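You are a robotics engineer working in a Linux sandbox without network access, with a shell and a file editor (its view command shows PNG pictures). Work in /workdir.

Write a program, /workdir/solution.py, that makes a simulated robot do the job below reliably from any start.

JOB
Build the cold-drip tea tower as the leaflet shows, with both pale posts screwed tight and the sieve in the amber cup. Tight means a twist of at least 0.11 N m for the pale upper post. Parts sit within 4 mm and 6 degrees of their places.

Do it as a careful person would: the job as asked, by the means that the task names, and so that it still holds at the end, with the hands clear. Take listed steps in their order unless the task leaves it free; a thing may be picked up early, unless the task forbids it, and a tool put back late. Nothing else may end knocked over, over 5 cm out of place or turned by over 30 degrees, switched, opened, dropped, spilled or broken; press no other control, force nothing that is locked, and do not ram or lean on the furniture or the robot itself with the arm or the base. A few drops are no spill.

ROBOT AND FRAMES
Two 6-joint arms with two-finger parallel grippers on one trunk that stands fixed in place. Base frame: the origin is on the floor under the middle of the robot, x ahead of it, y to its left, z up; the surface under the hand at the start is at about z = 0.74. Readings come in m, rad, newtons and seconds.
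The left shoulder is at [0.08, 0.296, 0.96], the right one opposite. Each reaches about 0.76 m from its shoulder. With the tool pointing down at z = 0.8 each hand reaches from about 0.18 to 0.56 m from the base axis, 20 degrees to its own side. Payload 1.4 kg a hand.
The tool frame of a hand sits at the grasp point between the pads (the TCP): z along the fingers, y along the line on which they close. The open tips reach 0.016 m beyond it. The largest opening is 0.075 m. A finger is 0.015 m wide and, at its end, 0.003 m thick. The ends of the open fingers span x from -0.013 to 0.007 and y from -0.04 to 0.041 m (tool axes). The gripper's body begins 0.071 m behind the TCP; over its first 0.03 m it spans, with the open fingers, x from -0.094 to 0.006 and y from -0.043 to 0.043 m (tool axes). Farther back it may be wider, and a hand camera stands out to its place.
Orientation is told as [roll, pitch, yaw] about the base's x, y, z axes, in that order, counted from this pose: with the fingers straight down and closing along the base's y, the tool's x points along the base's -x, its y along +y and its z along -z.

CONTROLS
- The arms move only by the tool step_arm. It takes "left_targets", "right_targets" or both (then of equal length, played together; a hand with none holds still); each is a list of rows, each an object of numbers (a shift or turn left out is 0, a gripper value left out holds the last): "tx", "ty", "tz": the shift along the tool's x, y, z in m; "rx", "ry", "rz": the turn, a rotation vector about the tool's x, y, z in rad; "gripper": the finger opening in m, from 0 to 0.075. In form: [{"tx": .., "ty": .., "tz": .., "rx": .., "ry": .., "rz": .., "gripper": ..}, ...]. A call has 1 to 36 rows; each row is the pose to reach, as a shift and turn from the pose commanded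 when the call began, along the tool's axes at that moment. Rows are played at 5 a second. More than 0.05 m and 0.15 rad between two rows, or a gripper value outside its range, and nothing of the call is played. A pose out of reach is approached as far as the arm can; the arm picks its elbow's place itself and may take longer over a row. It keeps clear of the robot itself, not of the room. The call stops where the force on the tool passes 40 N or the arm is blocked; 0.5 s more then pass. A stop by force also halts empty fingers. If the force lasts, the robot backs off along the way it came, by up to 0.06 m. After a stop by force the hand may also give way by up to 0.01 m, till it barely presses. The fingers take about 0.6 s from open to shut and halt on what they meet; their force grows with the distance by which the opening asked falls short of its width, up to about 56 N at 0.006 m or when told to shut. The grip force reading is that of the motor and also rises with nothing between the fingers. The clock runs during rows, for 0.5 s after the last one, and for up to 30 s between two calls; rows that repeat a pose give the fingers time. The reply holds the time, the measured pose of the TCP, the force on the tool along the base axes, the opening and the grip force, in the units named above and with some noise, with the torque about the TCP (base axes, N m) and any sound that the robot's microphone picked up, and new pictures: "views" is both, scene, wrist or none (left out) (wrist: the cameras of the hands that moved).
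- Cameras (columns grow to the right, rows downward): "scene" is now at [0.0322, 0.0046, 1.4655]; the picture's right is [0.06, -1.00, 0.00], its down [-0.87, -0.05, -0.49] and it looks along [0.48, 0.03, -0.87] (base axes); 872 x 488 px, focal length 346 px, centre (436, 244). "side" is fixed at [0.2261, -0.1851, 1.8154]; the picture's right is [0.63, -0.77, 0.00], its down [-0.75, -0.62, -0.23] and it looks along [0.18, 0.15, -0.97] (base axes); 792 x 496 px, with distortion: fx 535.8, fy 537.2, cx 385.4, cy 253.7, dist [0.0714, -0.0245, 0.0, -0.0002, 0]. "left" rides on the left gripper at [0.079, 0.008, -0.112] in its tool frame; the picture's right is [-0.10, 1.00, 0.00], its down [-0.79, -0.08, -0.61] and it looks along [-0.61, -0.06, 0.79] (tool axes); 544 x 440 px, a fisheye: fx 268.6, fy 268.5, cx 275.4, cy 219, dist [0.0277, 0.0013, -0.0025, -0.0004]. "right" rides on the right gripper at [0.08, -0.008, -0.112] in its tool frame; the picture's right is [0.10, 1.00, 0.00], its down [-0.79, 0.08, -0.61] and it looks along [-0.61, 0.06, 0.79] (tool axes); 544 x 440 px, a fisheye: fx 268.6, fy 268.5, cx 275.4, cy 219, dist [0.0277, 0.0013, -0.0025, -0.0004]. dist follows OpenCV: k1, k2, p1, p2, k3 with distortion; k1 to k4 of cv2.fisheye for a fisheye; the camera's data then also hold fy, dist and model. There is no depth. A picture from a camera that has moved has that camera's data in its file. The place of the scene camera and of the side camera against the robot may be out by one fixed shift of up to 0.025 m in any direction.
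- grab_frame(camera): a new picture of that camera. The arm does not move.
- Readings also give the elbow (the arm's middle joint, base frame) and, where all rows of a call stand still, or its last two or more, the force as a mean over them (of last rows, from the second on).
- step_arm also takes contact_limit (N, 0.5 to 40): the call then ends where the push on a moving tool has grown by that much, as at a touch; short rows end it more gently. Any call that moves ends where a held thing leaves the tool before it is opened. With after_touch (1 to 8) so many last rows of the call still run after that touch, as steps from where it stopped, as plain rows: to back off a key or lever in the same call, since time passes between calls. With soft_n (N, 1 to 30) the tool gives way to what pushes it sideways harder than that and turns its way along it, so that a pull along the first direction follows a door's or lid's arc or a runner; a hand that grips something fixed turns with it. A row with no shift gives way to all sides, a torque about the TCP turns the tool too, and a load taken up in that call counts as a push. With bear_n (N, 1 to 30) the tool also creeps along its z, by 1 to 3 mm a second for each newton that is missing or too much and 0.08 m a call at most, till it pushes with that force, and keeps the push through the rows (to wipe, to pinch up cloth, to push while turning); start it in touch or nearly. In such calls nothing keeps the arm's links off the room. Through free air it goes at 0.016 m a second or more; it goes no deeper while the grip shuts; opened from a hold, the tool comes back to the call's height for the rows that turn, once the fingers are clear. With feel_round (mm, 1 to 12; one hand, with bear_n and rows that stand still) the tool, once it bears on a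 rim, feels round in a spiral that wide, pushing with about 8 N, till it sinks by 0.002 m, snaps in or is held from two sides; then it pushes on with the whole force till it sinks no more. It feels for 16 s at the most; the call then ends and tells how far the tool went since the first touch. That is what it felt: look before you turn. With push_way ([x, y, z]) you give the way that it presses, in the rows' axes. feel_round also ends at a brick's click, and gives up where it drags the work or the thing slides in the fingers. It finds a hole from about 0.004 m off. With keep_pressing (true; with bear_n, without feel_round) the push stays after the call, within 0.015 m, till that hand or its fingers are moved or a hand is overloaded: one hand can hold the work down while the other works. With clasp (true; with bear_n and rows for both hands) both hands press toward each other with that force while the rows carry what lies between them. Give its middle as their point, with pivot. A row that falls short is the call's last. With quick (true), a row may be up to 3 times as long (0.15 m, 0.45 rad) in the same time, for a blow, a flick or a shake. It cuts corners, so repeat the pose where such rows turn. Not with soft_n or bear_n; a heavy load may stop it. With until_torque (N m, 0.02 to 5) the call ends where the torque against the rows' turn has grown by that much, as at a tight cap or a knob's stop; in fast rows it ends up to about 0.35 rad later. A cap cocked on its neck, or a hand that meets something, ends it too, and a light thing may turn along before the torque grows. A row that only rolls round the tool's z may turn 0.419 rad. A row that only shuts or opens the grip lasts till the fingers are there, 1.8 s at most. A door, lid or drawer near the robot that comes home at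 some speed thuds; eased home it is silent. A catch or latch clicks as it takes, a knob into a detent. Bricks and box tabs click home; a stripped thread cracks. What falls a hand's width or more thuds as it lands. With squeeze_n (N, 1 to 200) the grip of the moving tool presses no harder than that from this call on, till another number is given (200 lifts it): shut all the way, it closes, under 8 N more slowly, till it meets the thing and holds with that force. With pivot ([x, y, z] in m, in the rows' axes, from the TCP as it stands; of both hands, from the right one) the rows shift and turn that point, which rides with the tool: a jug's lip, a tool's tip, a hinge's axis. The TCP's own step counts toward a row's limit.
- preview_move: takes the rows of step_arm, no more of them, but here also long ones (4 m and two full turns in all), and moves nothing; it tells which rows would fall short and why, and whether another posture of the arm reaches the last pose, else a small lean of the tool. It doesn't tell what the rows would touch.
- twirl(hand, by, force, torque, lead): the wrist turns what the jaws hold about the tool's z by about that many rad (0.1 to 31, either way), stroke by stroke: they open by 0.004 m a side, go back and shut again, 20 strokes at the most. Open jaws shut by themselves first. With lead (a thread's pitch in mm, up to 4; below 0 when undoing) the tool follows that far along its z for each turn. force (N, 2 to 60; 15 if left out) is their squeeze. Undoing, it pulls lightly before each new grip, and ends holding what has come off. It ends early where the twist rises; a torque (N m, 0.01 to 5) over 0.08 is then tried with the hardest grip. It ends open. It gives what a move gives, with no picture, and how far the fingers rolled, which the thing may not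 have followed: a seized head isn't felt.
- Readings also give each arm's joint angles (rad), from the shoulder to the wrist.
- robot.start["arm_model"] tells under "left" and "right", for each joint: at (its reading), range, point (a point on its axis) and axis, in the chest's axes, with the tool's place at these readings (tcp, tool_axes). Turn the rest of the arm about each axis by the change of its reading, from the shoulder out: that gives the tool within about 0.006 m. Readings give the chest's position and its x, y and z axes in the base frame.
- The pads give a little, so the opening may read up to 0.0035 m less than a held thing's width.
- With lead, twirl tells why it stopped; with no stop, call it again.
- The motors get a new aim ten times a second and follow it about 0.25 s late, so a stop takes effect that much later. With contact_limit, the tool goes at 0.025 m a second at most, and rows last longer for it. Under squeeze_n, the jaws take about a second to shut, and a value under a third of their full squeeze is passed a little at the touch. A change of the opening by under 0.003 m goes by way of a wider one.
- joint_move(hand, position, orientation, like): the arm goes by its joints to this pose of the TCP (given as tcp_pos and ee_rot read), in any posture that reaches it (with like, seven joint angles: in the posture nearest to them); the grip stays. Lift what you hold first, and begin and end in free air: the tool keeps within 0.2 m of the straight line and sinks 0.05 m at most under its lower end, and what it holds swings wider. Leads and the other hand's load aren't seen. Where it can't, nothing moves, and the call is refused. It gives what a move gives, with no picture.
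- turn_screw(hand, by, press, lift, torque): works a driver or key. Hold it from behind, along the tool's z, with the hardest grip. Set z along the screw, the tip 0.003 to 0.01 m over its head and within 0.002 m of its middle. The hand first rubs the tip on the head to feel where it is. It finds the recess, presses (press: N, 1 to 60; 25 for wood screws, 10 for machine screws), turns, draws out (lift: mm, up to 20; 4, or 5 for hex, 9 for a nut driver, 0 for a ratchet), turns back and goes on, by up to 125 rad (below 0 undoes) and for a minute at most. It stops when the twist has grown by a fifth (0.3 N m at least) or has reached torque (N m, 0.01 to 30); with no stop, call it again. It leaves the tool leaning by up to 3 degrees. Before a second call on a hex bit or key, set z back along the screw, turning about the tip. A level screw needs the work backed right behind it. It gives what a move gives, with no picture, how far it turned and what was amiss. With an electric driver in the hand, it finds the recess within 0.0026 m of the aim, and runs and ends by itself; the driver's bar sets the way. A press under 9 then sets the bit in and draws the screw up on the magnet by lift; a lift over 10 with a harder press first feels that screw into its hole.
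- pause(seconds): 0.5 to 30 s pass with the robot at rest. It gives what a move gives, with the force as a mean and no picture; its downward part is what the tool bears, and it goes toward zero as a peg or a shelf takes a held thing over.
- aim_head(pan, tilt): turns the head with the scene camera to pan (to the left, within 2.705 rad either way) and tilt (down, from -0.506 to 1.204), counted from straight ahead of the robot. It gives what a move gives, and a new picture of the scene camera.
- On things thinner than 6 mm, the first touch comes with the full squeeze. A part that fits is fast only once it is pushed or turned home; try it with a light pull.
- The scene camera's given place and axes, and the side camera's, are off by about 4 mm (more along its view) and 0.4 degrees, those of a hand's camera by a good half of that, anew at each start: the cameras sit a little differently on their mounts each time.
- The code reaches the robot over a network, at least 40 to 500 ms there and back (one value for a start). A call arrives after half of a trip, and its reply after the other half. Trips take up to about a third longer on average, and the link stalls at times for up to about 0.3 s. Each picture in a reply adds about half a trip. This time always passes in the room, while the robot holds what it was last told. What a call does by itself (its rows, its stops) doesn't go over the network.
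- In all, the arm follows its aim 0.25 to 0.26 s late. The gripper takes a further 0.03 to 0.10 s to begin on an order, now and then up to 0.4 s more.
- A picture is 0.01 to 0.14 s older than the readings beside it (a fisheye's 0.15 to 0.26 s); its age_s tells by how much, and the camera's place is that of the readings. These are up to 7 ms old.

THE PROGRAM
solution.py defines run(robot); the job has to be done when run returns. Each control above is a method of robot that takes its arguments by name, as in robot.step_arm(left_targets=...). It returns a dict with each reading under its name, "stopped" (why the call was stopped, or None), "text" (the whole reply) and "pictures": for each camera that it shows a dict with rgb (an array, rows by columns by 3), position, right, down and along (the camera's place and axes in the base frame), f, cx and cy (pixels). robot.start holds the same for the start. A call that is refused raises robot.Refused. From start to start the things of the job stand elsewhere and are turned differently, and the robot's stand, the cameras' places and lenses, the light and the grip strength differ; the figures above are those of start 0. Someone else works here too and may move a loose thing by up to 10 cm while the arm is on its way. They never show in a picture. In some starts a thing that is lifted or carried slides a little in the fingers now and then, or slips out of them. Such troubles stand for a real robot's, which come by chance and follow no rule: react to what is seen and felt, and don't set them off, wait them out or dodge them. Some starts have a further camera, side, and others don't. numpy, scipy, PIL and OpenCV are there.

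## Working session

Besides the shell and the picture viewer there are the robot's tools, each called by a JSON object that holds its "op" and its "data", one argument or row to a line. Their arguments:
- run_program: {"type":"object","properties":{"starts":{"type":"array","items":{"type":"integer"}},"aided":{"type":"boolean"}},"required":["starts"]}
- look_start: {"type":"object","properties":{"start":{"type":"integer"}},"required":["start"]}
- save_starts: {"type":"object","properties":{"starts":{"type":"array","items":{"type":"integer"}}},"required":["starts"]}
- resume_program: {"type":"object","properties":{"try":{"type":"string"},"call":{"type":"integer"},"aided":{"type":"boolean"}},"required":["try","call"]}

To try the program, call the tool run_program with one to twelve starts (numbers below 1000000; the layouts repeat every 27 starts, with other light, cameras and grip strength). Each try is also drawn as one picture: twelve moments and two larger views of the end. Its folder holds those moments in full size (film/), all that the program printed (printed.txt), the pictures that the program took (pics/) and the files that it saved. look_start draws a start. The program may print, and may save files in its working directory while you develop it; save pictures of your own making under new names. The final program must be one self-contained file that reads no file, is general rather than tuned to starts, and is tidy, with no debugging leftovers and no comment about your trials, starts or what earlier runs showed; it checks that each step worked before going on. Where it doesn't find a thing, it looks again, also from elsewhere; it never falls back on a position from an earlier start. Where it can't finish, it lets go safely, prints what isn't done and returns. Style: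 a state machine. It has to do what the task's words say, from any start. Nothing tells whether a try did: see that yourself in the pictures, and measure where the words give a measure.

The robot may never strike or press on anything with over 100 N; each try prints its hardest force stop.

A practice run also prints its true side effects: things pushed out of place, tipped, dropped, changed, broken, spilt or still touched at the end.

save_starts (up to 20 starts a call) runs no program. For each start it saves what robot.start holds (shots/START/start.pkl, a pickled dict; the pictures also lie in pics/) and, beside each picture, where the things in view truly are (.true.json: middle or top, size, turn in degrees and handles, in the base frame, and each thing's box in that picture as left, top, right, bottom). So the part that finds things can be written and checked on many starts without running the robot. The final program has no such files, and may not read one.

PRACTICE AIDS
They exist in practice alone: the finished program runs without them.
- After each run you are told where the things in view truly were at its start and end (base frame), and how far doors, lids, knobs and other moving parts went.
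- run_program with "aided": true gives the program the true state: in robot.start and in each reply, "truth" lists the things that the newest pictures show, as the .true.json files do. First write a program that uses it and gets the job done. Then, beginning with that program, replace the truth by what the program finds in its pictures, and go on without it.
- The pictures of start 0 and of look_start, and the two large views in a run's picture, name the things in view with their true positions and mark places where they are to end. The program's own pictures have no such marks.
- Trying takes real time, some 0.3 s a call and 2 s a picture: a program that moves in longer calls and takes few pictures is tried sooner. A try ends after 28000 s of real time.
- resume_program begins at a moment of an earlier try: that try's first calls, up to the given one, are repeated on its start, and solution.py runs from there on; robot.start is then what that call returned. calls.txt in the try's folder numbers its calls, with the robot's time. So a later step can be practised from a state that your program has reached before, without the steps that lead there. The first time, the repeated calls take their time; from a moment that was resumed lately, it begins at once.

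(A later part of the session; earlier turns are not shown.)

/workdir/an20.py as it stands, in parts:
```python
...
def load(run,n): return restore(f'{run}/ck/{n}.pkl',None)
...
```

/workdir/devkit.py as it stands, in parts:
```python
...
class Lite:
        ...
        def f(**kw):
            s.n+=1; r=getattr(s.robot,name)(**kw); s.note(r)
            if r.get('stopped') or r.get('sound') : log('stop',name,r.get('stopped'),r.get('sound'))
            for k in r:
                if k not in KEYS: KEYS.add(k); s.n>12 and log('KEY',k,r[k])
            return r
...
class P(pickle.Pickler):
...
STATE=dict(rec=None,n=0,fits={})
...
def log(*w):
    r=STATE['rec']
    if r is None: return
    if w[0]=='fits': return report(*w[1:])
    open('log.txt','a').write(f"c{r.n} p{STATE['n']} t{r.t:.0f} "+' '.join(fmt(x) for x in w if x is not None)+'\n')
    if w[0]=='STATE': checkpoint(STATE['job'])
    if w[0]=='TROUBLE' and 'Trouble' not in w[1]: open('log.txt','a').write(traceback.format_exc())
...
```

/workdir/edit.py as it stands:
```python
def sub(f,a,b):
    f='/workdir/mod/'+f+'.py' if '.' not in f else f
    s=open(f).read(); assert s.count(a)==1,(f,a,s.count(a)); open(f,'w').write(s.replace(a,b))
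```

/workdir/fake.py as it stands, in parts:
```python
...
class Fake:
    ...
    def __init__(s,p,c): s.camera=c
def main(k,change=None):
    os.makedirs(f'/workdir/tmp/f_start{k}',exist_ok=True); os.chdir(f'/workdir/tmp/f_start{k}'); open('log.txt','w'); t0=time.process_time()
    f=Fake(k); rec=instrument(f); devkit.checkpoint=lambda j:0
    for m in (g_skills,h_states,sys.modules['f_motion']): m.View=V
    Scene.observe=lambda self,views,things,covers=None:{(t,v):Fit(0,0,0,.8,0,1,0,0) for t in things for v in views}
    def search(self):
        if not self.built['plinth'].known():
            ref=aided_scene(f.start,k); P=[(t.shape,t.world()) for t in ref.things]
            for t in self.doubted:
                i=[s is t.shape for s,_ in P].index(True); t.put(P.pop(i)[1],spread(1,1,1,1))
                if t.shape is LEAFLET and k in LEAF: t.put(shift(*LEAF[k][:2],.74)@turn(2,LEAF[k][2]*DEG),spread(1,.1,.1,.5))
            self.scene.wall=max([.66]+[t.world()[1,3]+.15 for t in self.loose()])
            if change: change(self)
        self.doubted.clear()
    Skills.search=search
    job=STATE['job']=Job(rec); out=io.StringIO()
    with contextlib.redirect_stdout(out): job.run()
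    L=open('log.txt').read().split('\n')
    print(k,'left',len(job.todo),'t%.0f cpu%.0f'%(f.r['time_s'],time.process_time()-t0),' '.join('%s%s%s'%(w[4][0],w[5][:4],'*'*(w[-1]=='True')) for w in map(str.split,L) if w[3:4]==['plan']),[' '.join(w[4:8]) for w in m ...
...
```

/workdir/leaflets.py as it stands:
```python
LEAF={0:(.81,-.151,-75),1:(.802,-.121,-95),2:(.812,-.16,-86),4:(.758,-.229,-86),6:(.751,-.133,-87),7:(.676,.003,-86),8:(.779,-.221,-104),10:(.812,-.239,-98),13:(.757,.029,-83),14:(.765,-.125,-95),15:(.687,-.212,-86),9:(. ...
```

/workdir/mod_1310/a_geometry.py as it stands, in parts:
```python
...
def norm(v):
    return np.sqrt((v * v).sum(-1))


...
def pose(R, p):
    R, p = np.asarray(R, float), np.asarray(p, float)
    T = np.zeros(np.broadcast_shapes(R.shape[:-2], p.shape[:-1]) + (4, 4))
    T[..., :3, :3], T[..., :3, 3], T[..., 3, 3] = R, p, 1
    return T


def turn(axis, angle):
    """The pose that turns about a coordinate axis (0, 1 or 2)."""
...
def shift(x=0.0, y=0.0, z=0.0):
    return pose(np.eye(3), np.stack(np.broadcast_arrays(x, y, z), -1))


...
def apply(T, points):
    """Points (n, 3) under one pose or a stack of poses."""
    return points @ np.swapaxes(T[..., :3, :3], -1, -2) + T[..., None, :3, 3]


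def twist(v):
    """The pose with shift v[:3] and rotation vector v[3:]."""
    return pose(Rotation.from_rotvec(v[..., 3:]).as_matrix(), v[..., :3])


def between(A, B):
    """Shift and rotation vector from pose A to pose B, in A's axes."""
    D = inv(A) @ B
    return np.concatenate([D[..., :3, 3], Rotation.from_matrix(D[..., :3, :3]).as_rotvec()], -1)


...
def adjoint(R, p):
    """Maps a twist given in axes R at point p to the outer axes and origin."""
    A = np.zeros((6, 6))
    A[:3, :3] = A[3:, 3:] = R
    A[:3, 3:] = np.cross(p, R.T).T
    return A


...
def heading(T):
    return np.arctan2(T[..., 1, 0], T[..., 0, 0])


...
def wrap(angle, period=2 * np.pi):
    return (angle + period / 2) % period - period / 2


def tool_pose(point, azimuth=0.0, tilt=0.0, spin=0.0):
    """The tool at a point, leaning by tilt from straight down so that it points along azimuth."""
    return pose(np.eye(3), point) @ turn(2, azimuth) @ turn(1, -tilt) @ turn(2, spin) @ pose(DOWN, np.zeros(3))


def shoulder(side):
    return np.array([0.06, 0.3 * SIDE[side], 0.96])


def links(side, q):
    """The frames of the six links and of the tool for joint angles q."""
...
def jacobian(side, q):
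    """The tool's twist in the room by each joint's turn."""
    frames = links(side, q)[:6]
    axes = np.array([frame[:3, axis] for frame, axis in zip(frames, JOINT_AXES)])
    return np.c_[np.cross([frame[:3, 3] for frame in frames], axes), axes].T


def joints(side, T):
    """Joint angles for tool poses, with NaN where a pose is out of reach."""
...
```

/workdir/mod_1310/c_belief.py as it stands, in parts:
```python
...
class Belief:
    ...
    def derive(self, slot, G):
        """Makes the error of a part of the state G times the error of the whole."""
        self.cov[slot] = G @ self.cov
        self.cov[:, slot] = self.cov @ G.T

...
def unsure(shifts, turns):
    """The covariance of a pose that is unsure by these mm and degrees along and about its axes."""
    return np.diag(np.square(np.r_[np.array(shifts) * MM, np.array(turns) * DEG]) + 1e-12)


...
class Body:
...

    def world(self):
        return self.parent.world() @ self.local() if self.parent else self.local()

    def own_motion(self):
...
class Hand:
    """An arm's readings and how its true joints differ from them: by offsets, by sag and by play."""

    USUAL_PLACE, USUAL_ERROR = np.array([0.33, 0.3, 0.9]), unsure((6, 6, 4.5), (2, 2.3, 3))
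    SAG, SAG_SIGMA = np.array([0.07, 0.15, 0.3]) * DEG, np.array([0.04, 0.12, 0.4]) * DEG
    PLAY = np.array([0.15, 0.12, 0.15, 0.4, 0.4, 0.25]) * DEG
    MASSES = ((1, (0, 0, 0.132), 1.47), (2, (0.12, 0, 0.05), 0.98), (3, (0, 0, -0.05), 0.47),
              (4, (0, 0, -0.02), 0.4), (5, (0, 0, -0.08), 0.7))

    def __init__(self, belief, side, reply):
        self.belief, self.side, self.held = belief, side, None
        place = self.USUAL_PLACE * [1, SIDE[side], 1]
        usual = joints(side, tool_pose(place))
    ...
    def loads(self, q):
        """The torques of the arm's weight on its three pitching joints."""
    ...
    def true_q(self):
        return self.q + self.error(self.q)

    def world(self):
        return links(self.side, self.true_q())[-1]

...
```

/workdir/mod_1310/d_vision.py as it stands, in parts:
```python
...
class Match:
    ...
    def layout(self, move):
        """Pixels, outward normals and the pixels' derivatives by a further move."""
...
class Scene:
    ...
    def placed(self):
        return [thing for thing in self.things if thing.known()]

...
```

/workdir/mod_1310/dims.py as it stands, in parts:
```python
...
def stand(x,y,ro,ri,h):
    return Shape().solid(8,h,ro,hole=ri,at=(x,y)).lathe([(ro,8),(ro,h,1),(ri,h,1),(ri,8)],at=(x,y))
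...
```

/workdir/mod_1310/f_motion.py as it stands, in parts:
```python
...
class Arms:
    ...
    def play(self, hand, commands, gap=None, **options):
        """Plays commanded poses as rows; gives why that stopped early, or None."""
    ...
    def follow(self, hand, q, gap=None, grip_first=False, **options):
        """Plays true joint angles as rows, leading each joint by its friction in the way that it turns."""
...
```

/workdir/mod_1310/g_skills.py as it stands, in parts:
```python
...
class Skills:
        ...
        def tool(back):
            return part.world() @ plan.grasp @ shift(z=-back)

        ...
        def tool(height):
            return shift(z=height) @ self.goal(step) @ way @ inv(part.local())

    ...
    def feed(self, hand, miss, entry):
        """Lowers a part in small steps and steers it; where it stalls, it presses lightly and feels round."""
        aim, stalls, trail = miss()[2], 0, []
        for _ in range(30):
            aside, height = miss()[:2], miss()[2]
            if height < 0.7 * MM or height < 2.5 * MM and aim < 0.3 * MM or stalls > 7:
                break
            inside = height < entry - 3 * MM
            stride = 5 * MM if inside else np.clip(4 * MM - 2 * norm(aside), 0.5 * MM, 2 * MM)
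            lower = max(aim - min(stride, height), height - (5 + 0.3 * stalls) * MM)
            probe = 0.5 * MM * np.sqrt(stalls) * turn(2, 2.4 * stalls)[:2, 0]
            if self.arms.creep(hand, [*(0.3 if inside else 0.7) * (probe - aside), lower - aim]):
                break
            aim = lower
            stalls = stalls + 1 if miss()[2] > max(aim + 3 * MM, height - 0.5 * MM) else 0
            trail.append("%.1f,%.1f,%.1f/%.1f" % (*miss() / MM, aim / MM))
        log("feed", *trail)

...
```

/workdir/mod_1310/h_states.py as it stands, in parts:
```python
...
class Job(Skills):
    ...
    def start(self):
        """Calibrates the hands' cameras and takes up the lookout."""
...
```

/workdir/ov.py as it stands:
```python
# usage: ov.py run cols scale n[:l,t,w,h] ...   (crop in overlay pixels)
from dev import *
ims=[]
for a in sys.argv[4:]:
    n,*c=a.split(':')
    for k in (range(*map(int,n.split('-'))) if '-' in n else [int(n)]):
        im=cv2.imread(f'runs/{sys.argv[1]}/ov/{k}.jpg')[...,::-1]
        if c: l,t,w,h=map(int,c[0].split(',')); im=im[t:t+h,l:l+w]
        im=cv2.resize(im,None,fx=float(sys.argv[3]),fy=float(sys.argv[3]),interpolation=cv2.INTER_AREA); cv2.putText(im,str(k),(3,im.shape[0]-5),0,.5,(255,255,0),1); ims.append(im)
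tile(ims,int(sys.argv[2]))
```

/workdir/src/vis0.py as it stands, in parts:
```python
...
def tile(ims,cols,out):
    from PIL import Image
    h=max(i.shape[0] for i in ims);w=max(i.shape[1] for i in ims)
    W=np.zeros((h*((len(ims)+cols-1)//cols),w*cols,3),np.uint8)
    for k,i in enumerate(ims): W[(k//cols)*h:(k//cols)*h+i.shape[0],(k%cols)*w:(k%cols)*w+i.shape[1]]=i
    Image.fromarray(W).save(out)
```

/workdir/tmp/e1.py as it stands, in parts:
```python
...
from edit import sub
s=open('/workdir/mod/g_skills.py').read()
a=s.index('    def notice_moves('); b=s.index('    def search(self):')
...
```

```bash
cd /workdir; cat > an30.py <<'EOF'
from an20 import *
import os
np.set_printoptions(precision=1,suppress=True,linewidth=200,floatmode='fixed')
for run in sorted(os.listdir('runs')):
    if run[:3] not in sys.argv[1:]: continue
    k=int(run.split('start')[1]); n=max(int(f[:-4]) for f in os.listdir(f'runs/{run}/ck'))
    try: job=load(run,n)
    except Exception as e: print(run,e); continue
    b=job.scene.belief; P=job.built['plinth'].world(); t=[x for x in layout(k) if 'plinth' in x['name']][0]
    e=(P[:2,3]-t['centre'][:2])/MM; dy=wrap(heading(P)-t['yaw']*DEG,np.pi)/DEG
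    print(run,'map',e,'%.1f'%dy,end=' ')
    for h in job.hands:
        p=np.array([.33,.3*SIDE[h.side],.9]); q=joints(h.side,tool_pose(p)); T=links(h.side,q+b.mean[h.offset])[-1]
        print('|',b.mean[h.offset]/DEG,'tcp',(T[:3,3]-p)/MM,end=' ')
    print()
EOF
python3 an30.py 021 024
```

```text
021_start27 map [-4.4 -1.0] 0.6 | [ 0.7 -0.8  0.0  1.0 -1.0  1.7] tcp [-3.5 -1.0  4.0] | [-1.0  0.1 -1.6  1.6  1.9  2.0] tcp [ 1.9 -0.7  6.1] 
021_start28 map [-7.9 -6.8] -0.5 | [-0.5 -0.3 -1.1  1.0 -0.5 -1.7] tcp [ 2.4 -2.8  5.7] | [-0.9  0.1  0.4  2.9 -0.4 -1.3] tcp [-14.0  -4.1   0.8] 
021_start34 map [-19.1  -3.4] 0.8 | [ 1.0  0.1 -2.1  5.2 -0.4  4.5] tcp [-9.9 -0.1 11.4] | [ 1.6 -0.3 -0.2  0.9 -2.7  1.9] tcp [-2.3 -1.8  2.9] 
021_start35 map [-4.2 -8.2] -0.9 | [-1.2 -0.0 -0.3 -0.5  0.5 -2.1] tcp [ 3.9 -2.5  1.0] | [-2.1 -0.2 -1.0  3.6  0.8 -5.3] tcp [-8.9 -3.2  7.5] 
021_start37 map [-7.2 -6.3] -0.7 | [-0.5 -0.4 -0.7  1.7 -0.2  0.9] tcp [-2.9 -3.4  5.3] | [-0.9 -0.1 -0.2  2.9  0.4  2.9] tcp [-11.2  -5.2   3.7] 
021_start40 map [-6.6  7.0] 0.5 | [ 1.3 -0.3  0.9  1.8 -0.0  2.1] tcp [-11.9   4.1  -0.2] | [ 1.1  0.2  0.5 -0.3 -0.9  0.9] tcp [-1.5  1.7 -2.5] 
021_start41 map [ 3.8 12.0] 1.6 | [ 0.8  0.2 -1.8  0.9  3.9 -1.1] tcp [ 6.1 15.8  6.7] | [ 1.5 -0.5  0.4 -4.7  1.4 -0.4] tcp [18.0 11.8 -2.0] 
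021_start42 map [4.1 9.4] 1.2 | [ 1.3  0.5 -1.0  1.5  1.5  0.5] tcp [-1.7  9.8  2.4] | [ 2.1 -0.2 -0.2 -2.7 -2.3 -2.5] tcp [12.8  5.2  0.0] 
021_start45 map [15.4  2.7] 0.9 | [ 0.5 -0.3 -0.5 -2.3  0.9  1.2] tcp [13.0  4.1  1.5] | [ 0.1 -0.9 -0.6 -3.7  1.5  5.3] tcp [19.8  0.6  3.8] 
021_start47 map [-11.1  -0.9] -0.3 | [-1.4 -0.5 -0.6  1.7  2.6 -1.6] tcp [-3.4  2.5  5.7] | [-1.2  1.3 -0.3  5.1  0.5 -2.4] tcp [-20.6  -2.0   0.6] 
021_start50 map [20.9  7.5] 0.5 | [ 0.3 -0.9  0.0 -4.1  1.8 -2.0] tcp [18.0  8.6  1.9] | [ 0.4 -0.5 -1.4 -4.5  0.7  0.1] tcp [27.0  4.2  4.9] 
021_start53 map [-9.6  4.1] 1.5 | [ 1.3 -0.3 -0.8  3.2  0.3 -0.5] tcp [-8.6  7.2  6.8] | [ 0.4  0.6 -2.0  1.5  1.1  0.4] tcp [4.5 4.7 5.7] 
024_start62 map [-4.7 -7.0] -0.7 | [-1.3 -0.2  0.1  0.1  1.0 -1.7] tcp [-0.7 -1.8  0.7] | [-2.0  0.2  0.1  2.5  0.9 -5.0] tcp [-11.0  -2.4   1.1] 
024_start64 map [-7.0 -6.8] -0.5 | [-0.6  0.3 -0.6  1.8 -0.1  0.9] tcp [-4.7 -3.7  2.2] | [-1.1  0.4 -0.1  2.9  0.5  3.2] tcp [-11.9  -5.8   1.2] 
024_start69 map [ 3.4 10.5] 1.6 | [ 1.2  0.4 -0.0  1.5  1.9  0.9] tcp [-6.5 10.4 -0.4] | [ 2.3 -0.1 -0.1 -3.1 -2.4 -2.6] tcp [13.6  6.4 -1.3] 
024_start74 map [-13.6  -7.4] -1.0 | [-2.1 -0.2  0.1  1.7  2.9 -1.2] tcp [-7.2 -0.4  2.3] | [-1.5  0.5  0.0  5.0  0.4 -2.6] tcp [-21.3  -3.4   2.7] 
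024_start77 map [22.0  3.9] 0.5 | [-0.1 -0.1 -0.2 -4.2  1.9 -2.2] tcp [19.0  6.7 -1.1] | [ 0.0 -0.2 -0.4 -4.9  0.8  0.4] tcp [23.0  2.2 -0.2] 
024_start80 map [-9.3  3.2] 1.2 | [ 1.2  0.3  0.1  3.4  0.3 -0.7] tcp [-15.0   6.6   1.4] | [ 0.2  0.4 -0.0  1.1  1.2  0.5] tcp [-5.1  4.2 -0.7] 
```

```bash
cd /workdir; cat > an31.py <<'EOF'
from devkit import *
np.set_printoptions(precision=1,suppress=True,linewidth=200,floatmode='fixed')
for k in (0,8,10,15,20,23,26):
    s=pickle.load(open(f'shots/{k}/start.pkl','rb'))
    if k==0: print(str(s['arm_model']['left'])[:900]); print([x for x in s if 'chest' in x])
    print(k,end=' ')
    for side in SIDE:
        m=s['arm_model'][side]; J=m['joints'] if 'joints' in m else None
        T=pose(Rotation.from_euler('xyz',s[side+'_ee_rot']).as_matrix()@DOWN,s[side+'_tcp_pos']); q=joints(side,T)
        a=np.array(s[side+'_joint angles'])
        print(side,np.array(J[0]['point'])/MM,np.array(J[1]['point'])/MM,(q-a[[0,1,3,4,5,6]])/DEG,end=' ')
    print()
EOF
python3 an31.py
```

```text
{'at': [0.20508, 0.29636, 0.0, 1.53711, 1.3001, 1.56591, 0.19809], 'range': [[-2.58309, 3.01942], [-1.53589, 2.05949], [0.0, 0.0], [0.03491, 3.05433], [-1.53589, 1.53589], [0.03491, 3.10669], [-2.05949, 2.05949]], 'point': [[0.06, 0.3, -0.0409], [0.0796, 0.2959, 0.0], [0.0796, 0.2959, 0.0], [0.155, 0.2802, 0.2525], [0.4019, 0.2289, 0.2469], [0.4412, 0.2207, 0.1732], [0.4028, 0.2285, 0.1376]], 'axis': [[0.0, 0.0, -1.0], [0.2036, 0.9791, 0.0], [0.0, 0.0, 0.0], [0.2036, 0.9791, 0.0], [0.2036, 0.9791, 0.0], [0.979, -0.2036, 0.0082], [-0.0071, 0.0064, 1.0]], 'slides': [False, False, False, False, False, False, False], 'tcp': [0.3597, 0.228, 0.0063], 'tool_axes': [[-1.0, 0.007, -0.0071], [0.0071, 1.0, -0.0064], [0.0071, -0.0064, -1.0]]}
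['chest position', 'chest axes']
0 Traceback (most recent call last):
  File "/workdir/an31.py", line 11, in <module>
    print(side,np.array(J[0]['point'])/MM,np.array(J[1]['point'])/MM,(q-a[[0,1,3,4,5,6]])/DEG,end=' ')
                        ~^^^
TypeError: 'NoneType' object is not subscriptable
```

```bash
cd /workdir; cat > an31.py <<'EOF'
from devkit import *
np.set_printoptions(precision=1,suppress=True,linewidth=200,floatmode='fixed')
for k in (0,8,10,15,20,23,26):
    s=pickle.load(open(f'shots/{k}/start.pkl','rb'))
    print(k,np.array(s['chest position'])/MM,'%.2f'%(s['chest axes'][0][1]/DEG),end=' ')
    for side in SIDE:
        m=s['arm_model'][side]
        T=pose(Rotation.from_euler('xyz',s[side+'_ee_rot']).as_matrix()@DOWN,s[side+'_tcp_pos']); q=joints(side,T)
        a=np.array(s[side+'_joint angles'])[[0,1,3,4,5,6]]
        print(side,np.array(m['point'][0])/MM,(q-a*[-1,1,1,1,1,1])/DEG,(np.array(m['tcp'])+s['chest position']-T[:3,3])/MM,end=' ')
    print()
EOF
python3 an31.py
```

```text
0 [  0.0  -0.1 960.0] 0.02 left [ 60.0 300.0 -40.9] [ -0.0  -0.0  -0.1   0.0 -90.0   0.0] [ 0.0 -0.2 -0.0] right [  60.0 -300.0  -40.9] [-48.2  -0.0   0.0   0.0 -91.1  47.0] [-0.2 -0.3 -0.1] 
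8 [ -0.0   0.0 960.1] 0.02 left [ 60.0 300.0 -40.9] [  0.1  -0.1   0.0   0.0 -90.0  -0.0] [ 0.5 -0.2 -0.0] right [  60.0 -300.0  -40.9] [ 60.0   0.0  -0.0   0.0 -89.3 -58.8] [-0.1 -0.1  0.2] 
10 [ -0.1  -0.1 959.9] 0.00 left [ 60.0 300.0 -40.9] [  0.0  -0.0  -0.0  -0.1 -90.0   0.0] [-0.2 -0.1 -0.0] right [  60.0 -300.0  -40.9] [  4.8   0.0   0.0  -0.0 -89.4  -4.0] [-0.1 -0.1  0.0] 
15 [  0.0   0.0 960.1] 0.00 left [ 60.0 300.0 -40.9] [ -0.0   0.1   0.0  -0.1 -90.0  -0.1] [-0.2 -0.1  0.4] right [  60.0 -300.0  -40.9] [ 17.8   0.0   0.0   0.0 -90.6 -16.8] [0.0 0.0 0.1] 
20 [ -0.2  -0.1 960.2] 0.02 left [ 60.0 300.0 -40.9] [  0.1  -0.0   0.0  -0.0 -89.9   0.1] [ 0.0 -0.3  0.2] right [  60.0 -300.0  -40.9] [ 56.1   0.1  -0.0  -0.0 -89.2 -54.9] [-0.4 -0.2  0.2] 
23 [ -0.1  -0.0 960.0] 0.02 left [ 60.0 300.0 -40.9] [  0.0  -0.1   0.1  -0.1 -90.0  -0.0] [ 0.1 -0.2  0.1] right [  60.0 -300.0  -40.9] [ 56.0   0.0   0.1  -0.0 -89.3 -54.8] [ 0.0 -0.1  0.2] 
26 [  0.1   0.2 960.0] 0.00 left [ 60.0 300.0 -40.9] [  0.0   0.0  -0.0  -0.0 -90.0   0.1] [0.0 0.1 0.1] right [  60.0 -300.0  -40.9] [ 82.2  -0.0   0.0  -0.0 -91.0 -81.0] [0.1 0.2 0.2] 
```

```bash
cd /workdir; cat > an32.py <<'EOF'
from an20 import *
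import os
from scipy.optimize import least_squares
np.set_printoptions(precision=1,suppress=True,linewidth=200,floatmode='fixed')
def samples(run):
    k=int(run.split('start')[1]); TR=[t for t in layout(k)]; out={'left':[],'right':[]}
    L=open(f'runs/{run}/log.txt').read().split('\n'); prev=None
    for l in L:
        w=l.split()
        if w[3:4]!=['STATE']: continue
        n=int(w[0][1:]); st=w[4]
        if prev in('TAKE','INSPECT','SCREW') and st!='RECOVER':
            job=load(run,n)
            # rigid map->truth from plinth and boards
            A=[];B=[]
            for t in job.scene.placed():
                if t.shape in(PLINTH,BOARD):
                    c=min((np.array(x['centre']) for x in TR if KIND[x['name']] is t.shape),key=lambda c:norm(c-t.world()[:3,3]))
                    A.append(t.world()[:2,3]);B.append(c[:2])
            A=np.array(A);B=np.array(B);a=A-A.mean(0);b=B-B.mean(0)
            ang=np.arctan2((a[:,0]*b[:,1]-a[:,1]*b[:,0]).sum(),(a*b).sum()); M=shift(*B.mean(0),0)@turn(2,ang)@shift(*-A.mean(0),0)
            for h in job.hands:
                if h in [v for v in ([job.plan.hand] if prev=='TAKE' else job.eyes if prev=='INSPECT' else [])]:
                    out[h.side].append((h.q,M@h.world(),h.loads(h.q)-h.usual_loads))
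        prev=st
    return out
def fit(side,S,use):
    q=np.array([s[0] for s in S]);T=np.array([s[1] for s in S]);Ld=np.array([s[2] for s in S])
    def unpack(x):
        p=np.zeros(18);p[use]=x;return p
    def res(x):
        p=unpack(x); e=np.tile(p[:6]*DEG,(len(q),1)); e[:,1:4]+=(Hand.SAG+p[15:18]*DEG)*Ld
        P=shift(*p[6:9]*MM)@links(side,q+e)[-1]@twist(np.r_[p[9:12]*MM,p[12:15]*DEG])
        d=between(P,T); return np.r_[(d[:,:3]/MM).ravel(),(d[:,3:]/DEG*3).ravel(),x*.05]
    r=least_squares(res,np.zeros(len(use))); f=r.fun; n=len(q)*3
    return np.sqrt((f[:n]**2).mean()),np.sqrt((f[n:2*n]**2).mean())/3,unpack(r.x)
if __name__=='__main__':
  for run in sorted(os.listdir('runs')):
    if run[:3] not in sys.argv[1:]: continue
    S=samples(run); pickle.dump(S,open(f'tmp/hs_{run}.pkl','wb'))
    for side in SIDE:
        if len(S[side])<8: continue
        print(run[4:],side,len(S[side]),end=' ')
        for name,use in dict(J=[0,1,2,3,4,5],WB=[3,4,5,6,7,8],JB=list(range(9)),T=list(range(9,15)),WT=[3,4,5,9,10,11],JT=[0,1,2,3,4,5,9,10,11]).items():
            a,b,p=fit(side,S[side],use+[15,16,17]); print(f'{name} {a:.1f}/{b:.2f}',end=' ')
            if name=='JB': keep=p
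        print(keep[:9],keep[15:])
EOF
python3 an32.py 024
```

```text
start62 left 18 J 1.0/0.28 WB 1.0/0.26 JB 0.9/0.26 T 1.2/0.37 WT 1.2/0.28 JT 0.9/0.27 [-0.1 -0.2  0.4 -0.4  1.0 -1.8 -0.8 -2.1  0.7] [-0.0 -0.1  0.2]
start62 right 15 J 2.3/0.41 WB 1.2/0.32 JB 0.8/0.23 T 6.1/0.70 WT 5.5/1.02 JT 2.1/0.43 [-0.7 -0.1  0.3  3.0  1.0 -5.0 12.5 -2.4 -1.5] [-0.0 -0.1  0.1]
start64 left 14 J 0.9/0.22 WB 1.2/0.23 JB 0.9/0.23 T 2.2/0.26 WT 1.8/0.33 JT 0.8/0.22 [ 0.5  0.6 -0.6  1.0 -0.2  0.9 -0.1 -0.1  0.9] [-0.1 -0.1  0.3]
start64 right 18 J 3.1/0.35 WB 1.4/0.28 JB 1.3/0.27 T 3.9/0.73 WT 4.1/0.66 JT 2.8/0.40 [-0.1 -0.1  0.4  2.7  0.5  3.2 12.5  0.6 -1.2] [-0.0 -0.1  0.2]
start69 left 17 J 2.1/0.37 WB 1.4/0.36 JB 1.2/0.36 T 2.8/0.82 WT 2.3/0.51 JT 2.0/0.37 [-0.4  0.3  0.5  1.2  1.6  0.6  7.8  0.0  0.4] [-0.1 -0.0  0.0]
start69 right 12 J 3.0/0.33 WB 1.0/0.22 JB 0.6/0.17 T 3.8/1.51 WT 4.7/0.99 JT 2.6/0.39 [  0.6   0.1   0.1  -3.3  -2.4  -2.6 -12.0   0.2   2.4] [-0.0 -0.1  0.1]
start74 left 16 J 1.7/0.26 WB 1.4/0.33 JB 1.1/0.25 T 3.0/1.10 WT 3.0/0.54 JT 1.7/0.25 [-0.7  0.5  0.2  1.0  2.6 -1.4  5.6 -2.9  2.8] [-0.1 -0.1  0.2]
start74 right 16 J 3.6/0.49 WB 1.1/0.24 JB 1.0/0.24 T 6.7/1.02 WT 6.4/1.19 JT 3.4/0.53 [-0.1  0.6  0.1  4.9  0.3 -2.6 20.1 -3.9 -0.8] [-0.1 -0.2  0.0]
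start77 left 11 J 4.3/0.40 WB 0.6/0.23 JB 0.4/0.21 T 3.8/0.80 WT 4.3/0.55 JT 3.6/0.35 [ -0.3  -0.2   0.1  -4.3   1.6  -2.2 -21.9  -2.5   1.4] [-0.0 -0.1 -0.4]
start80 left 18 J 3.2/0.48 WB 0.6/0.25 JB 0.6/0.25 T 4.8/1.16 WT 4.0/0.75 JT 2.9/0.42 [-0.2  0.3  0.0  3.2  0.3 -0.5 13.7  2.2 -1.5] [-0.1  0.0  0.1]
start80 right 13 J 1.4/0.28 WB 1.3/0.27 JB 1.0/0.24 T 2.5/0.53 WT 2.5/0.46 JT 1.3/0.28 [-0.3  0.8  0.0  0.5  0.8 -0.1  3.6 -2.7  1.5] [-0.1  0.0 -0.0]
```

```bash
cd /workdir; for s in 62 64 74 77 80 69; do grep -h " screw \| stroke " runs/024_start$s/log.txt | awk '/screw/{printf "\n%s %s %s tilt%s:",$5,$6,$7,$8} /stroke/{ if ($8!="") printf " [STOP %s %s %s]",$5,$6,$7*1000; else printf " %.2f",$6}'; done; echo; grep -h " stop " runs/024_start62/log.txt | head -3 | cut -c1-250
```

```text
right 0.479 90 tilt60: 0.07 0.03 0.08 0.04 0.10 0.04 0.10 0.09 0.07 0.08 0.09 0.03 0.09 0.06 0.07 0.12 [STOP 18.3 -0.07 20.9] [STOP 18.6 0.02 20.6]
left 0.486 90 tilt60: 0.05 0.06 0.07 0.08 0.10 0.08 0.07 0.06 0.06 0.07 0.08 0.09 0.05 0.10 0.06 0.10 [STOP 19.1 -0.11 20.9] [STOP 18.2 -0.21 20.7]
right 0.463 90 tilt60: 0.06 0.05 0.04 0.05 0.09 0.05 0.10 0.08 0.08 0.04 0.04 0.05 0.07 0.06 0.04 0.10 [STOP 17.8 -0.04 20.8] [STOP 15.6 0 20.7]
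left 0.487 90 tilt60: 0.10 0.10 0.04 0.10 0.09 0.04 0.08 0.04 0.09 0.08 0.04 0.05 0.08 0.07 0.06 0.13 [STOP 18.5 -0.1 20.9] [STOP 16 -0.19 20.4]
right 0.206 90 tilt75: 0.06 0.08 0.05 0.03 0.07 0.07 0.05 0.06 0.14 0.07 0.05 0.05 0.09 0.07 0.09 0.07 [STOP 20.2 -0.03 21] [STOP 20.6 -0.15 20.9]
left 0.44 90 tilt75: 0.08 0.10 0.06 0.07 0.04 0.06 0.06 0.10 0.10 0.10 0.10 0.05 0.09 0.06 0.10 0.11 [STOP 18.5 -0.15 21.2] [STOP 18.6 -0.08 21.1]
left 0.342 90 tilt45: 0.06 0.07 0.05 0.07 0.07 0.06 0.07 0.03 0.06 0.03 0.04 0.06 0.02 0.08 0.04 0.10 [STOP 17.3 -0.05 20.8] [STOP 18 -0.05 20.6]
left 0.501 90 tilt45: 0.06 0.06 0.06 0.04 0.07 0.02 0.03 0.07 0.09 0.05 0.08 0.08 0.06 0.07 0.05 0.10 [STOP 17.7 -0.14 20.6] [STOP 18.7 -0.24 20.9]
left 0.86 180 tilt0: 0.03 -0.01 0.11 0.06 0.02 0.02 0.04 0.08 [STOP 17.5 0.02 20.7] [STOP 17.1 -0.02 20.6]
left 0.622 180 tilt15: 0.04 0.02 0.07 0.03 0.00 0.05 0.02 0.13 [STOP 18.1 -0.15 20.9] [STOP 18.7 -0.26 20.5]
right 0.473 90 tilt45: 0.08 0.04 0.08 0.04 0.07 0.09 0.04 0.07 0.06 0.06 0.06 0.03 0.06 0.04 0.08 0.08 [STOP 17.9 -0.07 20.9] [STOP 18.3 -0.11 20.5]
left 0.497 90 tilt45: 0.03 0.05 0.05 0.05 0.07 0.03 0.08 0.07 0.02 0.08 0.02 0.06 0.07 0.04 0.10 0.10 [STOP 18.5 -0.09 21] [STOP 17.7 -0.19 21]
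c300 p83 t586 stop step_arm stopped in row 5 (right hand): the torque grew by the amount asked; the commanded pose is now the measured one
c304 p83 t593 stop step_arm stopped in row 5 (right hand): the torque grew by the amount asked; the commanded pose is now the measured one
c410 p105 t836 stop step_arm stopped in row 5 (left hand): the torque grew by the amount asked; the commanded pose is now the measured one
```

```bash
cd /workdir; grep -n "links(\|joints(\|shoulder(\|jacobian(" mod/*.py | cut -c1-170; cat an22.py
```

```text
mod/a_geometry.py:117:def shoulder(side):
mod/a_geometry.py:121:def links(side, q):
mod/a_geometry.py:123:    offsets = (shoulder(side), (0.02, 0, 0), (0, 0, UPPER_ARM), (0.245, 0, 0.06), (0, 0, -0.074), (0, 0, 0))
mod/a_geometry.py:132:def jacobian(side, q):
mod/a_geometry.py:134:    frames = links(side, q)[:6]
mod/a_geometry.py:139:def joints(side, T):
mod/a_geometry.py:142:    wrist = T[..., :3, 3] + R @ np.array([-0.044, 0, -0.1663]) - shoulder(side)
mod/c_belief.py:101:        usual = joints(side, tool_pose(place))
mod/c_belief.py:102:        to_joints = np.linalg.inv(adjoint(np.eye(3), -place) @ jacobian(side, usual))
mod/c_belief.py:115:        self.q = joints(self.side, self.read)
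mod/c_belief.py:127:        frames = links(self.side, q)
mod/c_belief.py:145:        return links(self.side, self.true_q())[-1]
mod/c_belief.py:152:        J, A = jacobian(self.side, self.true_q()), np.zeros((6, len(self.belief.mean)))
mod/c_belief.py:165:        frames = links(self.side, q)
mod/e_plan.py:25:            carried = apply(links(self.hand.side, q)[-1] @ T, shape.spheres[:, :3])
mod/e_plan.py:59:            top = joints(self.hand.side, shift(z=height) @ links(self.hand.side, q)[-1])
mod/e_plan.py:82:        q = joints(self.hand.side, poses)
mod/e_plan.py:126:            T, far = links(side, q)[-1], RANDOM.exponential(0.05, 3)
mod/e_plan.py:127:            inward = unit((shoulder(side) - T[:3, 3]) * [1, 1, 0])
mod/e_plan.py:128:            return joints(side, shift(*far[0] * inward + far[1] * UP - far[2] * T[:3, 2] + RANDOM.normal(0, 0.03, 3)) @ T)
mod/e_plan.py:272:    toward = target - shoulder(hand.side)
mod/e_plan.py:279:    q = joints(hand.side, tools)
mod/f_motion.py:18:        poses = links(side, np.linspace(a, b, 11))[-1]
mod/f_motion.py:74:        lead = np.nan_to_num(joints(hand.side, hand.command) - hand.q)
mod/f_motion.py:80:        commands = [hand.command] * grip_first + list(links(hand.side, np.array(rows + rows[-1:]))[-1])
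mod/f_motion.py:88:        return self.follow(hand, joints(hand.side, poses), gap, **options)
mod/g_skills.py:123:                if hand is min(free, key=lambda h: norm(shoulder(h.side) - spot)):
mod/g_skills.py:138:        centres, radii = Space(self.scene, worker, worker.gap + 0.02).spheres(joints(worker.side, np.array(poses)))
mod/g_skills.py:152:        self.arms.travel(hand, joints(hand.side, tool_pose((0.26, 0.45 * side, 1.0), -0.45 * side, 0.4)))
mod/g_skills.py:156:        self.arms.travel(hand, joints(hand.side, tool_pose((0.24, 0.46 * side, 0.99), 0.5 * side)))
mod/g_skills.py:160:        other, q = self.scene.other(hand), joints(hand.side, np.array(poses))
mod/g_skills.py:181:            way = way[np.logical_and.accumulate(joint_room(joints(hand.side, way)) > 0.01)]
mod/g_skills.py:183:                self.arms.line(hand, way[space.clearance(joints(hand.side, way)).argmax()], 0.008)
mod/g_skills.py:338:            stopped = arms.follow(hand, joints(hand.side, axis() @ sweep[1:]), 0, True, until_torque=TIGHT, squeeze_n=25)
mod/g_skills.py:349:            arms.follow(hand, joints(hand.side, axis() @ sweep[shares * angle < turned][::-1]), gap, not stopped)
import os; os.environ['OMP_NUM_THREADS']=os.environ['OPENBLAS_NUM_THREADS']='1'
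exec(open('an15.py').read().split('for k in [STARTS')[0])
for k in [STARTS[int(a)] for a in sys.argv[1:]]:
    t0=time.time(); D=pickle.load(open(f'runs/020_start{k}/data.pkl','rb')); r=R(); r.start=D['start']; job=Job(r); sc=job.scene; L=truth(k)
    job.arms.call=lambda *a,**kw:dict(pictures=dict(scene=D['shots'][0]['pic'])); job.park=lambda h:0; job.start()
    job.arms.views=lambda c:views(D,sc,0); job.search(); line=''
    for t in sc.things[:-1]:
        e=err(t.shape,t.world(),L) if t.known() else (99,0)
        line+=' %s%s%s%2.0f'%('!!' if e[0]>(30 if t.shape in LARGE else 20) or abs(e[1])>15 else '',t.name[:2],'?' if t in job.doubted else '',M.get(t,0)*100)
    p=sc.things[0]; U=[U for s,U,t in L if s is PLINTH][0]; A=adjoint(np.eye(3),-p.world()[:3,3])@p.motion(); S=np.sqrt(np.diag(A@sc.belief.cov@A.T))
    print('%2d'%k,line,'t%.0f'%(time.time()-t0),'err',((p.world()[:2,3]-U[:2,3])/MM).round(1),'%.1f'%(wrap(heading(p.world())-heading(U),np.pi)/DEG),'sig',(S[:2]/MM).round(1),'%.1f'%(S[5]/DEG),flush=True)
```

```bash
cd /workdir; cat > tmp/e2.py <<'EOF'
import sys,re; sys.path.insert(0,'/workdir')
from edit import sub
sub('a_geometry','''def links(side, q):
    """The frames of the six links and of the tool for joint angles q."""
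    offsets = (shoulder(side), (0.02''','''def links(side, q, stand=0.0):
    """The frames of the six links and of the tool for joint angles q, with the shoulder shifted by stand."""
    offsets = (shoulder(side) + stand, (0.02''')
sub('a_geometry','''def jacobian(side, q):
    """The tool's twist in the room by each joint's turn."""
    frames = links(side, q)[:6]
    axes = np.array([frame[:3, axis] for frame, axis in zip(frames, JOINT_AXES)])
    return np.c_[np.cross([frame[:3, 3] for frame in frames], axes), axes].T''','''def jacobian(frames):
    """The tool's twist in the room by each joint's turn, from the frames of the links."""
    axes = np.array([frame[:3, axis] for frame, axis in zip(frames, JOINT_AXES)])
    return np.c_[np.cross([frame[:3, 3] for frame in frames[:6]], axes), axes].T''')
sub('a_geometry','def joints(side, T):','def joints(side, T, stand=0.0):')
sub('a_geometry','- shoulder(side)\n','- shoulder(side) - stand\n')
sub('c_belief','''    """An arm's readings and how its true joints differ from them: by offsets, by sag and by play."""

    USUAL_PLACE, USUAL_ERROR = np.array([0.33, 0.3, 0.9]), unsure((6, 6, 4.5), (2, 2.3, 3))
''','''    """An arm's readings and how the true arm differs from them: by its stand, by offsets, by sag and by play.

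    The offsets are large in the wrist, but the stand makes up for them at a usual place of the tool.
    """

    USUAL_PLACE, USUAL_ERROR = np.array([0.33, 0.3, 0.9]), 3.5 * MM
    OFFSET = np.array([0.6, 0.45, 0.45, 2.8, 1.8, 2.8]) * DEG
''')
sub('c_belief','''        to_joints = np.linalg.inv(adjoint(np.eye(3), -place) @ jacobian(side, usual))
        self.offset = belief.add(to_joints @ self.USUAL_ERROR @ to_joints.T)
''','''        self.offset, self.stand = belief.add(np.diag(self.OFFSET ** 2)), belief.add(np.zeros((3, 3)))
        made_up = np.zeros((3, len(belief.mean)))
        made_up[:, self.offset] = -(adjoint(np.eye(3), -place) @ jacobian(links(side, usual)))[:3] * [0, 0, 0, 1, 1, 1]
        belief.derive(self.stand, made_up)
        belief.cov[self.stand, self.stand] += self.USUAL_ERROR ** 2 * np.eye(3)
''')
sub('c_belief','''    def world(self):
        return links(self.side, self.true_q())[-1]
''','''    def links(self, q):
        return links(self.side, q, self.belief.mean[self.stand])

    def joints(self, T):
        return joints(self.side, T, self.belief.mean[self.stand])

    def world(self):
        return self.links(self.true_q())[-1]
''')
sub('c_belief','''        J, A = jacobian(self.side, self.true_q()), np.zeros((6, len(self.belief.mean)))
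''','''        J, A = jacobian(self.links(self.true_q())), np.zeros((6, len(self.belief.mean)))
        A[:3, self.stand] = np.eye(3)
''')
sub('c_belief','''        frames = links(self.side, q)
        groups''','''        frames = self.links(q)
        groups''')
sub('e_plan','apply(links(self.hand.side, q)[-1] @ T','apply(self.hand.links(q)[-1] @ T')
sub('e_plan','joints(self.hand.side, shift(z=height) @ links(self.hand.side, q)[-1])','self.hand.joints(shift(z=height) @ self.hand.links(q)[-1])')
sub('e_plan','q = joints(self.hand.side, poses)','q = self.hand.joints(poses)')
sub('e_plan','q = joints(hand.side, tools)','q = hand.joints(tools)')
sub('f_motion','self.follow(hand, joints(hand.side, poses)','self.follow(hand, hand.joints(poses)')
s=open('/workdir/mod/g_skills.py').read()
s=s.replace('joints(hand.side, ','hand.joints(').replace('joints(worker.side, ','worker.joints(')
open('/workdir/mod/g_skills.py','w').write(s)
sub('g_skills','height - (5 + 0.3 * stalls) * MM)','height - (5 + 2 * (inside and not stalls) + 0.3 * stalls) * MM)')
sub('fake.py' if 0 else '/workdir/fake.py','''    job=STATE['job']=Job(rec); out=io.StringIO()
''','''    job=STATE['job']=Job(rec); out=io.StringIO(); b=job.scene.belief
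    for i,h in enumerate(job.hands):
        o=np.r_[0,0,0,WRIST[k%27][i]]*DEG if k in WRIST else np.random.default_rng(2*k+i).normal(size=6).clip(-1.8,1.8)*Hand.OFFSET*[0,0,0,1,1,1]*(k>26)
        b.mean[h.offset]=o; b.mean[h.stand]=b.cov[h.stand,h.offset]@np.linalg.solve(b.cov[h.offset,h.offset],o)
''')
sub('/workdir/fake.py','def main(k,change=None):','''WRIST={8:[(.1,1,-1.7),(2.7,.9,-5)],10:[(1.8,0,.9),(2.9,.5,3.2)],15:[(1.5,1.9,.9),(-3.1,-2.4,-2.6)],20:[(1.7,2.9,-1.2),(5,.4,-2.6)],23:[(-4.4,1.9,-2.2),(-4.9,.8,.4)],26:[(3.4,.3,-.7),(1.1,1.2,.5)],
 0:[(1,-1,1.7),(1.6,1.9,2)],1:[(1,-.5,-1.7),(2.9,-.4,-1.3)],7:[(4,-.4,4.5),(.9,-2.7,1.9)],13:[(1.8,0,2.1),(-.3,-.9,.9)],14:[(0,3.9,-1.1),(-4.7,1.4,-.4)],18:[(-2.6,.9,1.2),(-4.2,1.5,5.3)]}
def main(k,change=None):''')
s=open('/workdir/fake.py').read()
s=s.replace("f=Fake(k)","f=Fake(k%27)").replace("k in LEAF: t.put(shift(*LEAF[k][:2],.74)@turn(2,LEAF[k][2]*DEG)","k%27 in LEAF: t.put(shift(*LEAF[k%27][:2],.74)@turn(2,LEAF[k%27][2]*DEG)")
open('/workdir/fake.py','w').write(s)
EOF
python3 tmp/e2.py; (python3 an22.py 0 1 2 3 4 5 6 7 8 9 10 11 > tmp/a22.txt 2>&1 &); python3 fake.py 15 23 20 14 | cut -c1-330; sleep 100; cat tmp/a22.txt
```

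```text
15 left 0 t889 cpu20 r-0.4 l-0.4 l-0.4 l-0.4 l-0.5 l-0.4 r-0.8 r-0.4 l-2.8* l-0.5 r-1.4 r-0.5 ['right 0.482 90 45', 'left 0.498 90 45'] []
23 left 0 t867 cpu15 r-0.4 l-0.4 l-0.4 l-0.4 l-0.4 l-0.4 l-3.7* r-0.8 r-0.4 l-0.5 r-0.7 r-0.4 ['right 0.424 135 60', 'left 0.47 90 45'] []
20 left 0 t843 cpu15 l-0.5 l-0.5 l-0.5 l-0.7 l-0.5 l-0.7 r-0.9 r-0.7 l-1.9 l-0.9 r-0.8 ['left 0.442 90 60', 'right -0.0722 90 75'] []
14 left 0 t848 cpu18 l-0.3 l-0.4 l-0.4 l-0.4 l-0.4 l-0.4 l-0.9 r-0.4 l-0.9 r-0.7 r-0.6 ['left 0.504 90 45', 'left 0.854 180 0'] []
 0  pl75 bo77 bo76 le82 yo80 yo77 da68 da67 ra 0 st 0 bl?62 am66 pa68 pa67 be66 si80 li?57 t61 err [5.7 0.4] 0.0 sig [3.1 3.8] 0.4
 1  pl73 bo77 bo67 le70 yo77 yo65 da69 da79 ra 0 st 0 bl64 am65 pa67 pa67 be?61 si66 li?56 t30 err [4.1 5.1] 0.4 sig [3.1 3.7] 0.4
 2  pl79 bo81 bo77 le79 yo81 yo79 da69 da67 ra 0 st 0 bl?62 am63 pa70 pa70 be68 si77 li?52 t28 err [2.  0.5] 0.0 sig [3.1 3.4] 0.4
 4  pl77 bo88 bo76 le78 yo81 yo80 da71 da69 ra 0 st 0 bl?59 am63 pa71 pa70 be66 si82 li64 t29 err [ 3.4 -3.3] 0.2 sig [3.  3.2] 0.4
 6  pl73 bo83 bo73 le77 yo76 yo69 da64 da64 ra 0 st 0 bl67 am70 pa75 pa71 be69 si82 li69 t17 err [5.1 1.3] 0.2 sig [3.  3.5] 0.4
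```

```bash
cd /workdir; cat tmp/a22.txt | tail -7; head -8 dev.py; ls runs/024_start69/ck | sort -n | sed -n '48,60p' | tr '\n' ' '; python3 ov.py 024_start69 3 0.5 167-169
```

```text
 0  pl75 bo77 bo76 le82 yo80 yo77 da68 da67 ra 0 st 0 bl?62 am66 pa68 pa67 be66 si80 li?57 t61 err [5.7 0.4] 0.0 sig [3.1 3.8] 0.4
 1  pl73 bo77 bo67 le70 yo77 yo65 da69 da79 ra 0 st 0 bl64 am65 pa67 pa67 be?61 si66 li?56 t30 err [4.1 5.1] 0.4 sig [3.1 3.7] 0.4
 2  pl79 bo81 bo77 le79 yo81 yo79 da69 da67 ra 0 st 0 bl?62 am63 pa70 pa70 be68 si77 li?52 t28 err [2.  0.5] 0.0 sig [3.1 3.4] 0.4
 4  pl77 bo88 bo76 le78 yo81 yo80 da71 da69 ra 0 st 0 bl?59 am63 pa71 pa70 be66 si82 li64 t29 err [ 3.4 -3.3] 0.2 sig [3.  3.2] 0.4
 6  pl73 bo83 bo73 le77 yo76 yo69 da64 da64 ra 0 st 0 bl67 am70 pa75 pa71 be69 si82 li69 t17 err [5.1 1.3] 0.2 sig [3.  3.5] 0.4
# development helpers
import sys; sys.path.insert(0,'/workdir/mod')
from d_vision import *
import pickle,time,json
from PIL import Image
np.set_printoptions(precision=2,suppress=True,linewidth=200)
def overlay(view,fits,scale=2,crop=None,size=None,label='',gamma=.75):
    im=cv2.resize((255*(view.rgb/255.)**gamma).astype(np.uint8),None,fx=scale,fy=scale,interpolation=cv2.INTER_CUBIC)
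627.pkl 629.pkl 630.pkl 640.pkl 642.pkl 643.pkl 647.pkl 649.pkl 650.pkl 654.pkl 656.pkl 657.pkl 661.pkl 
```

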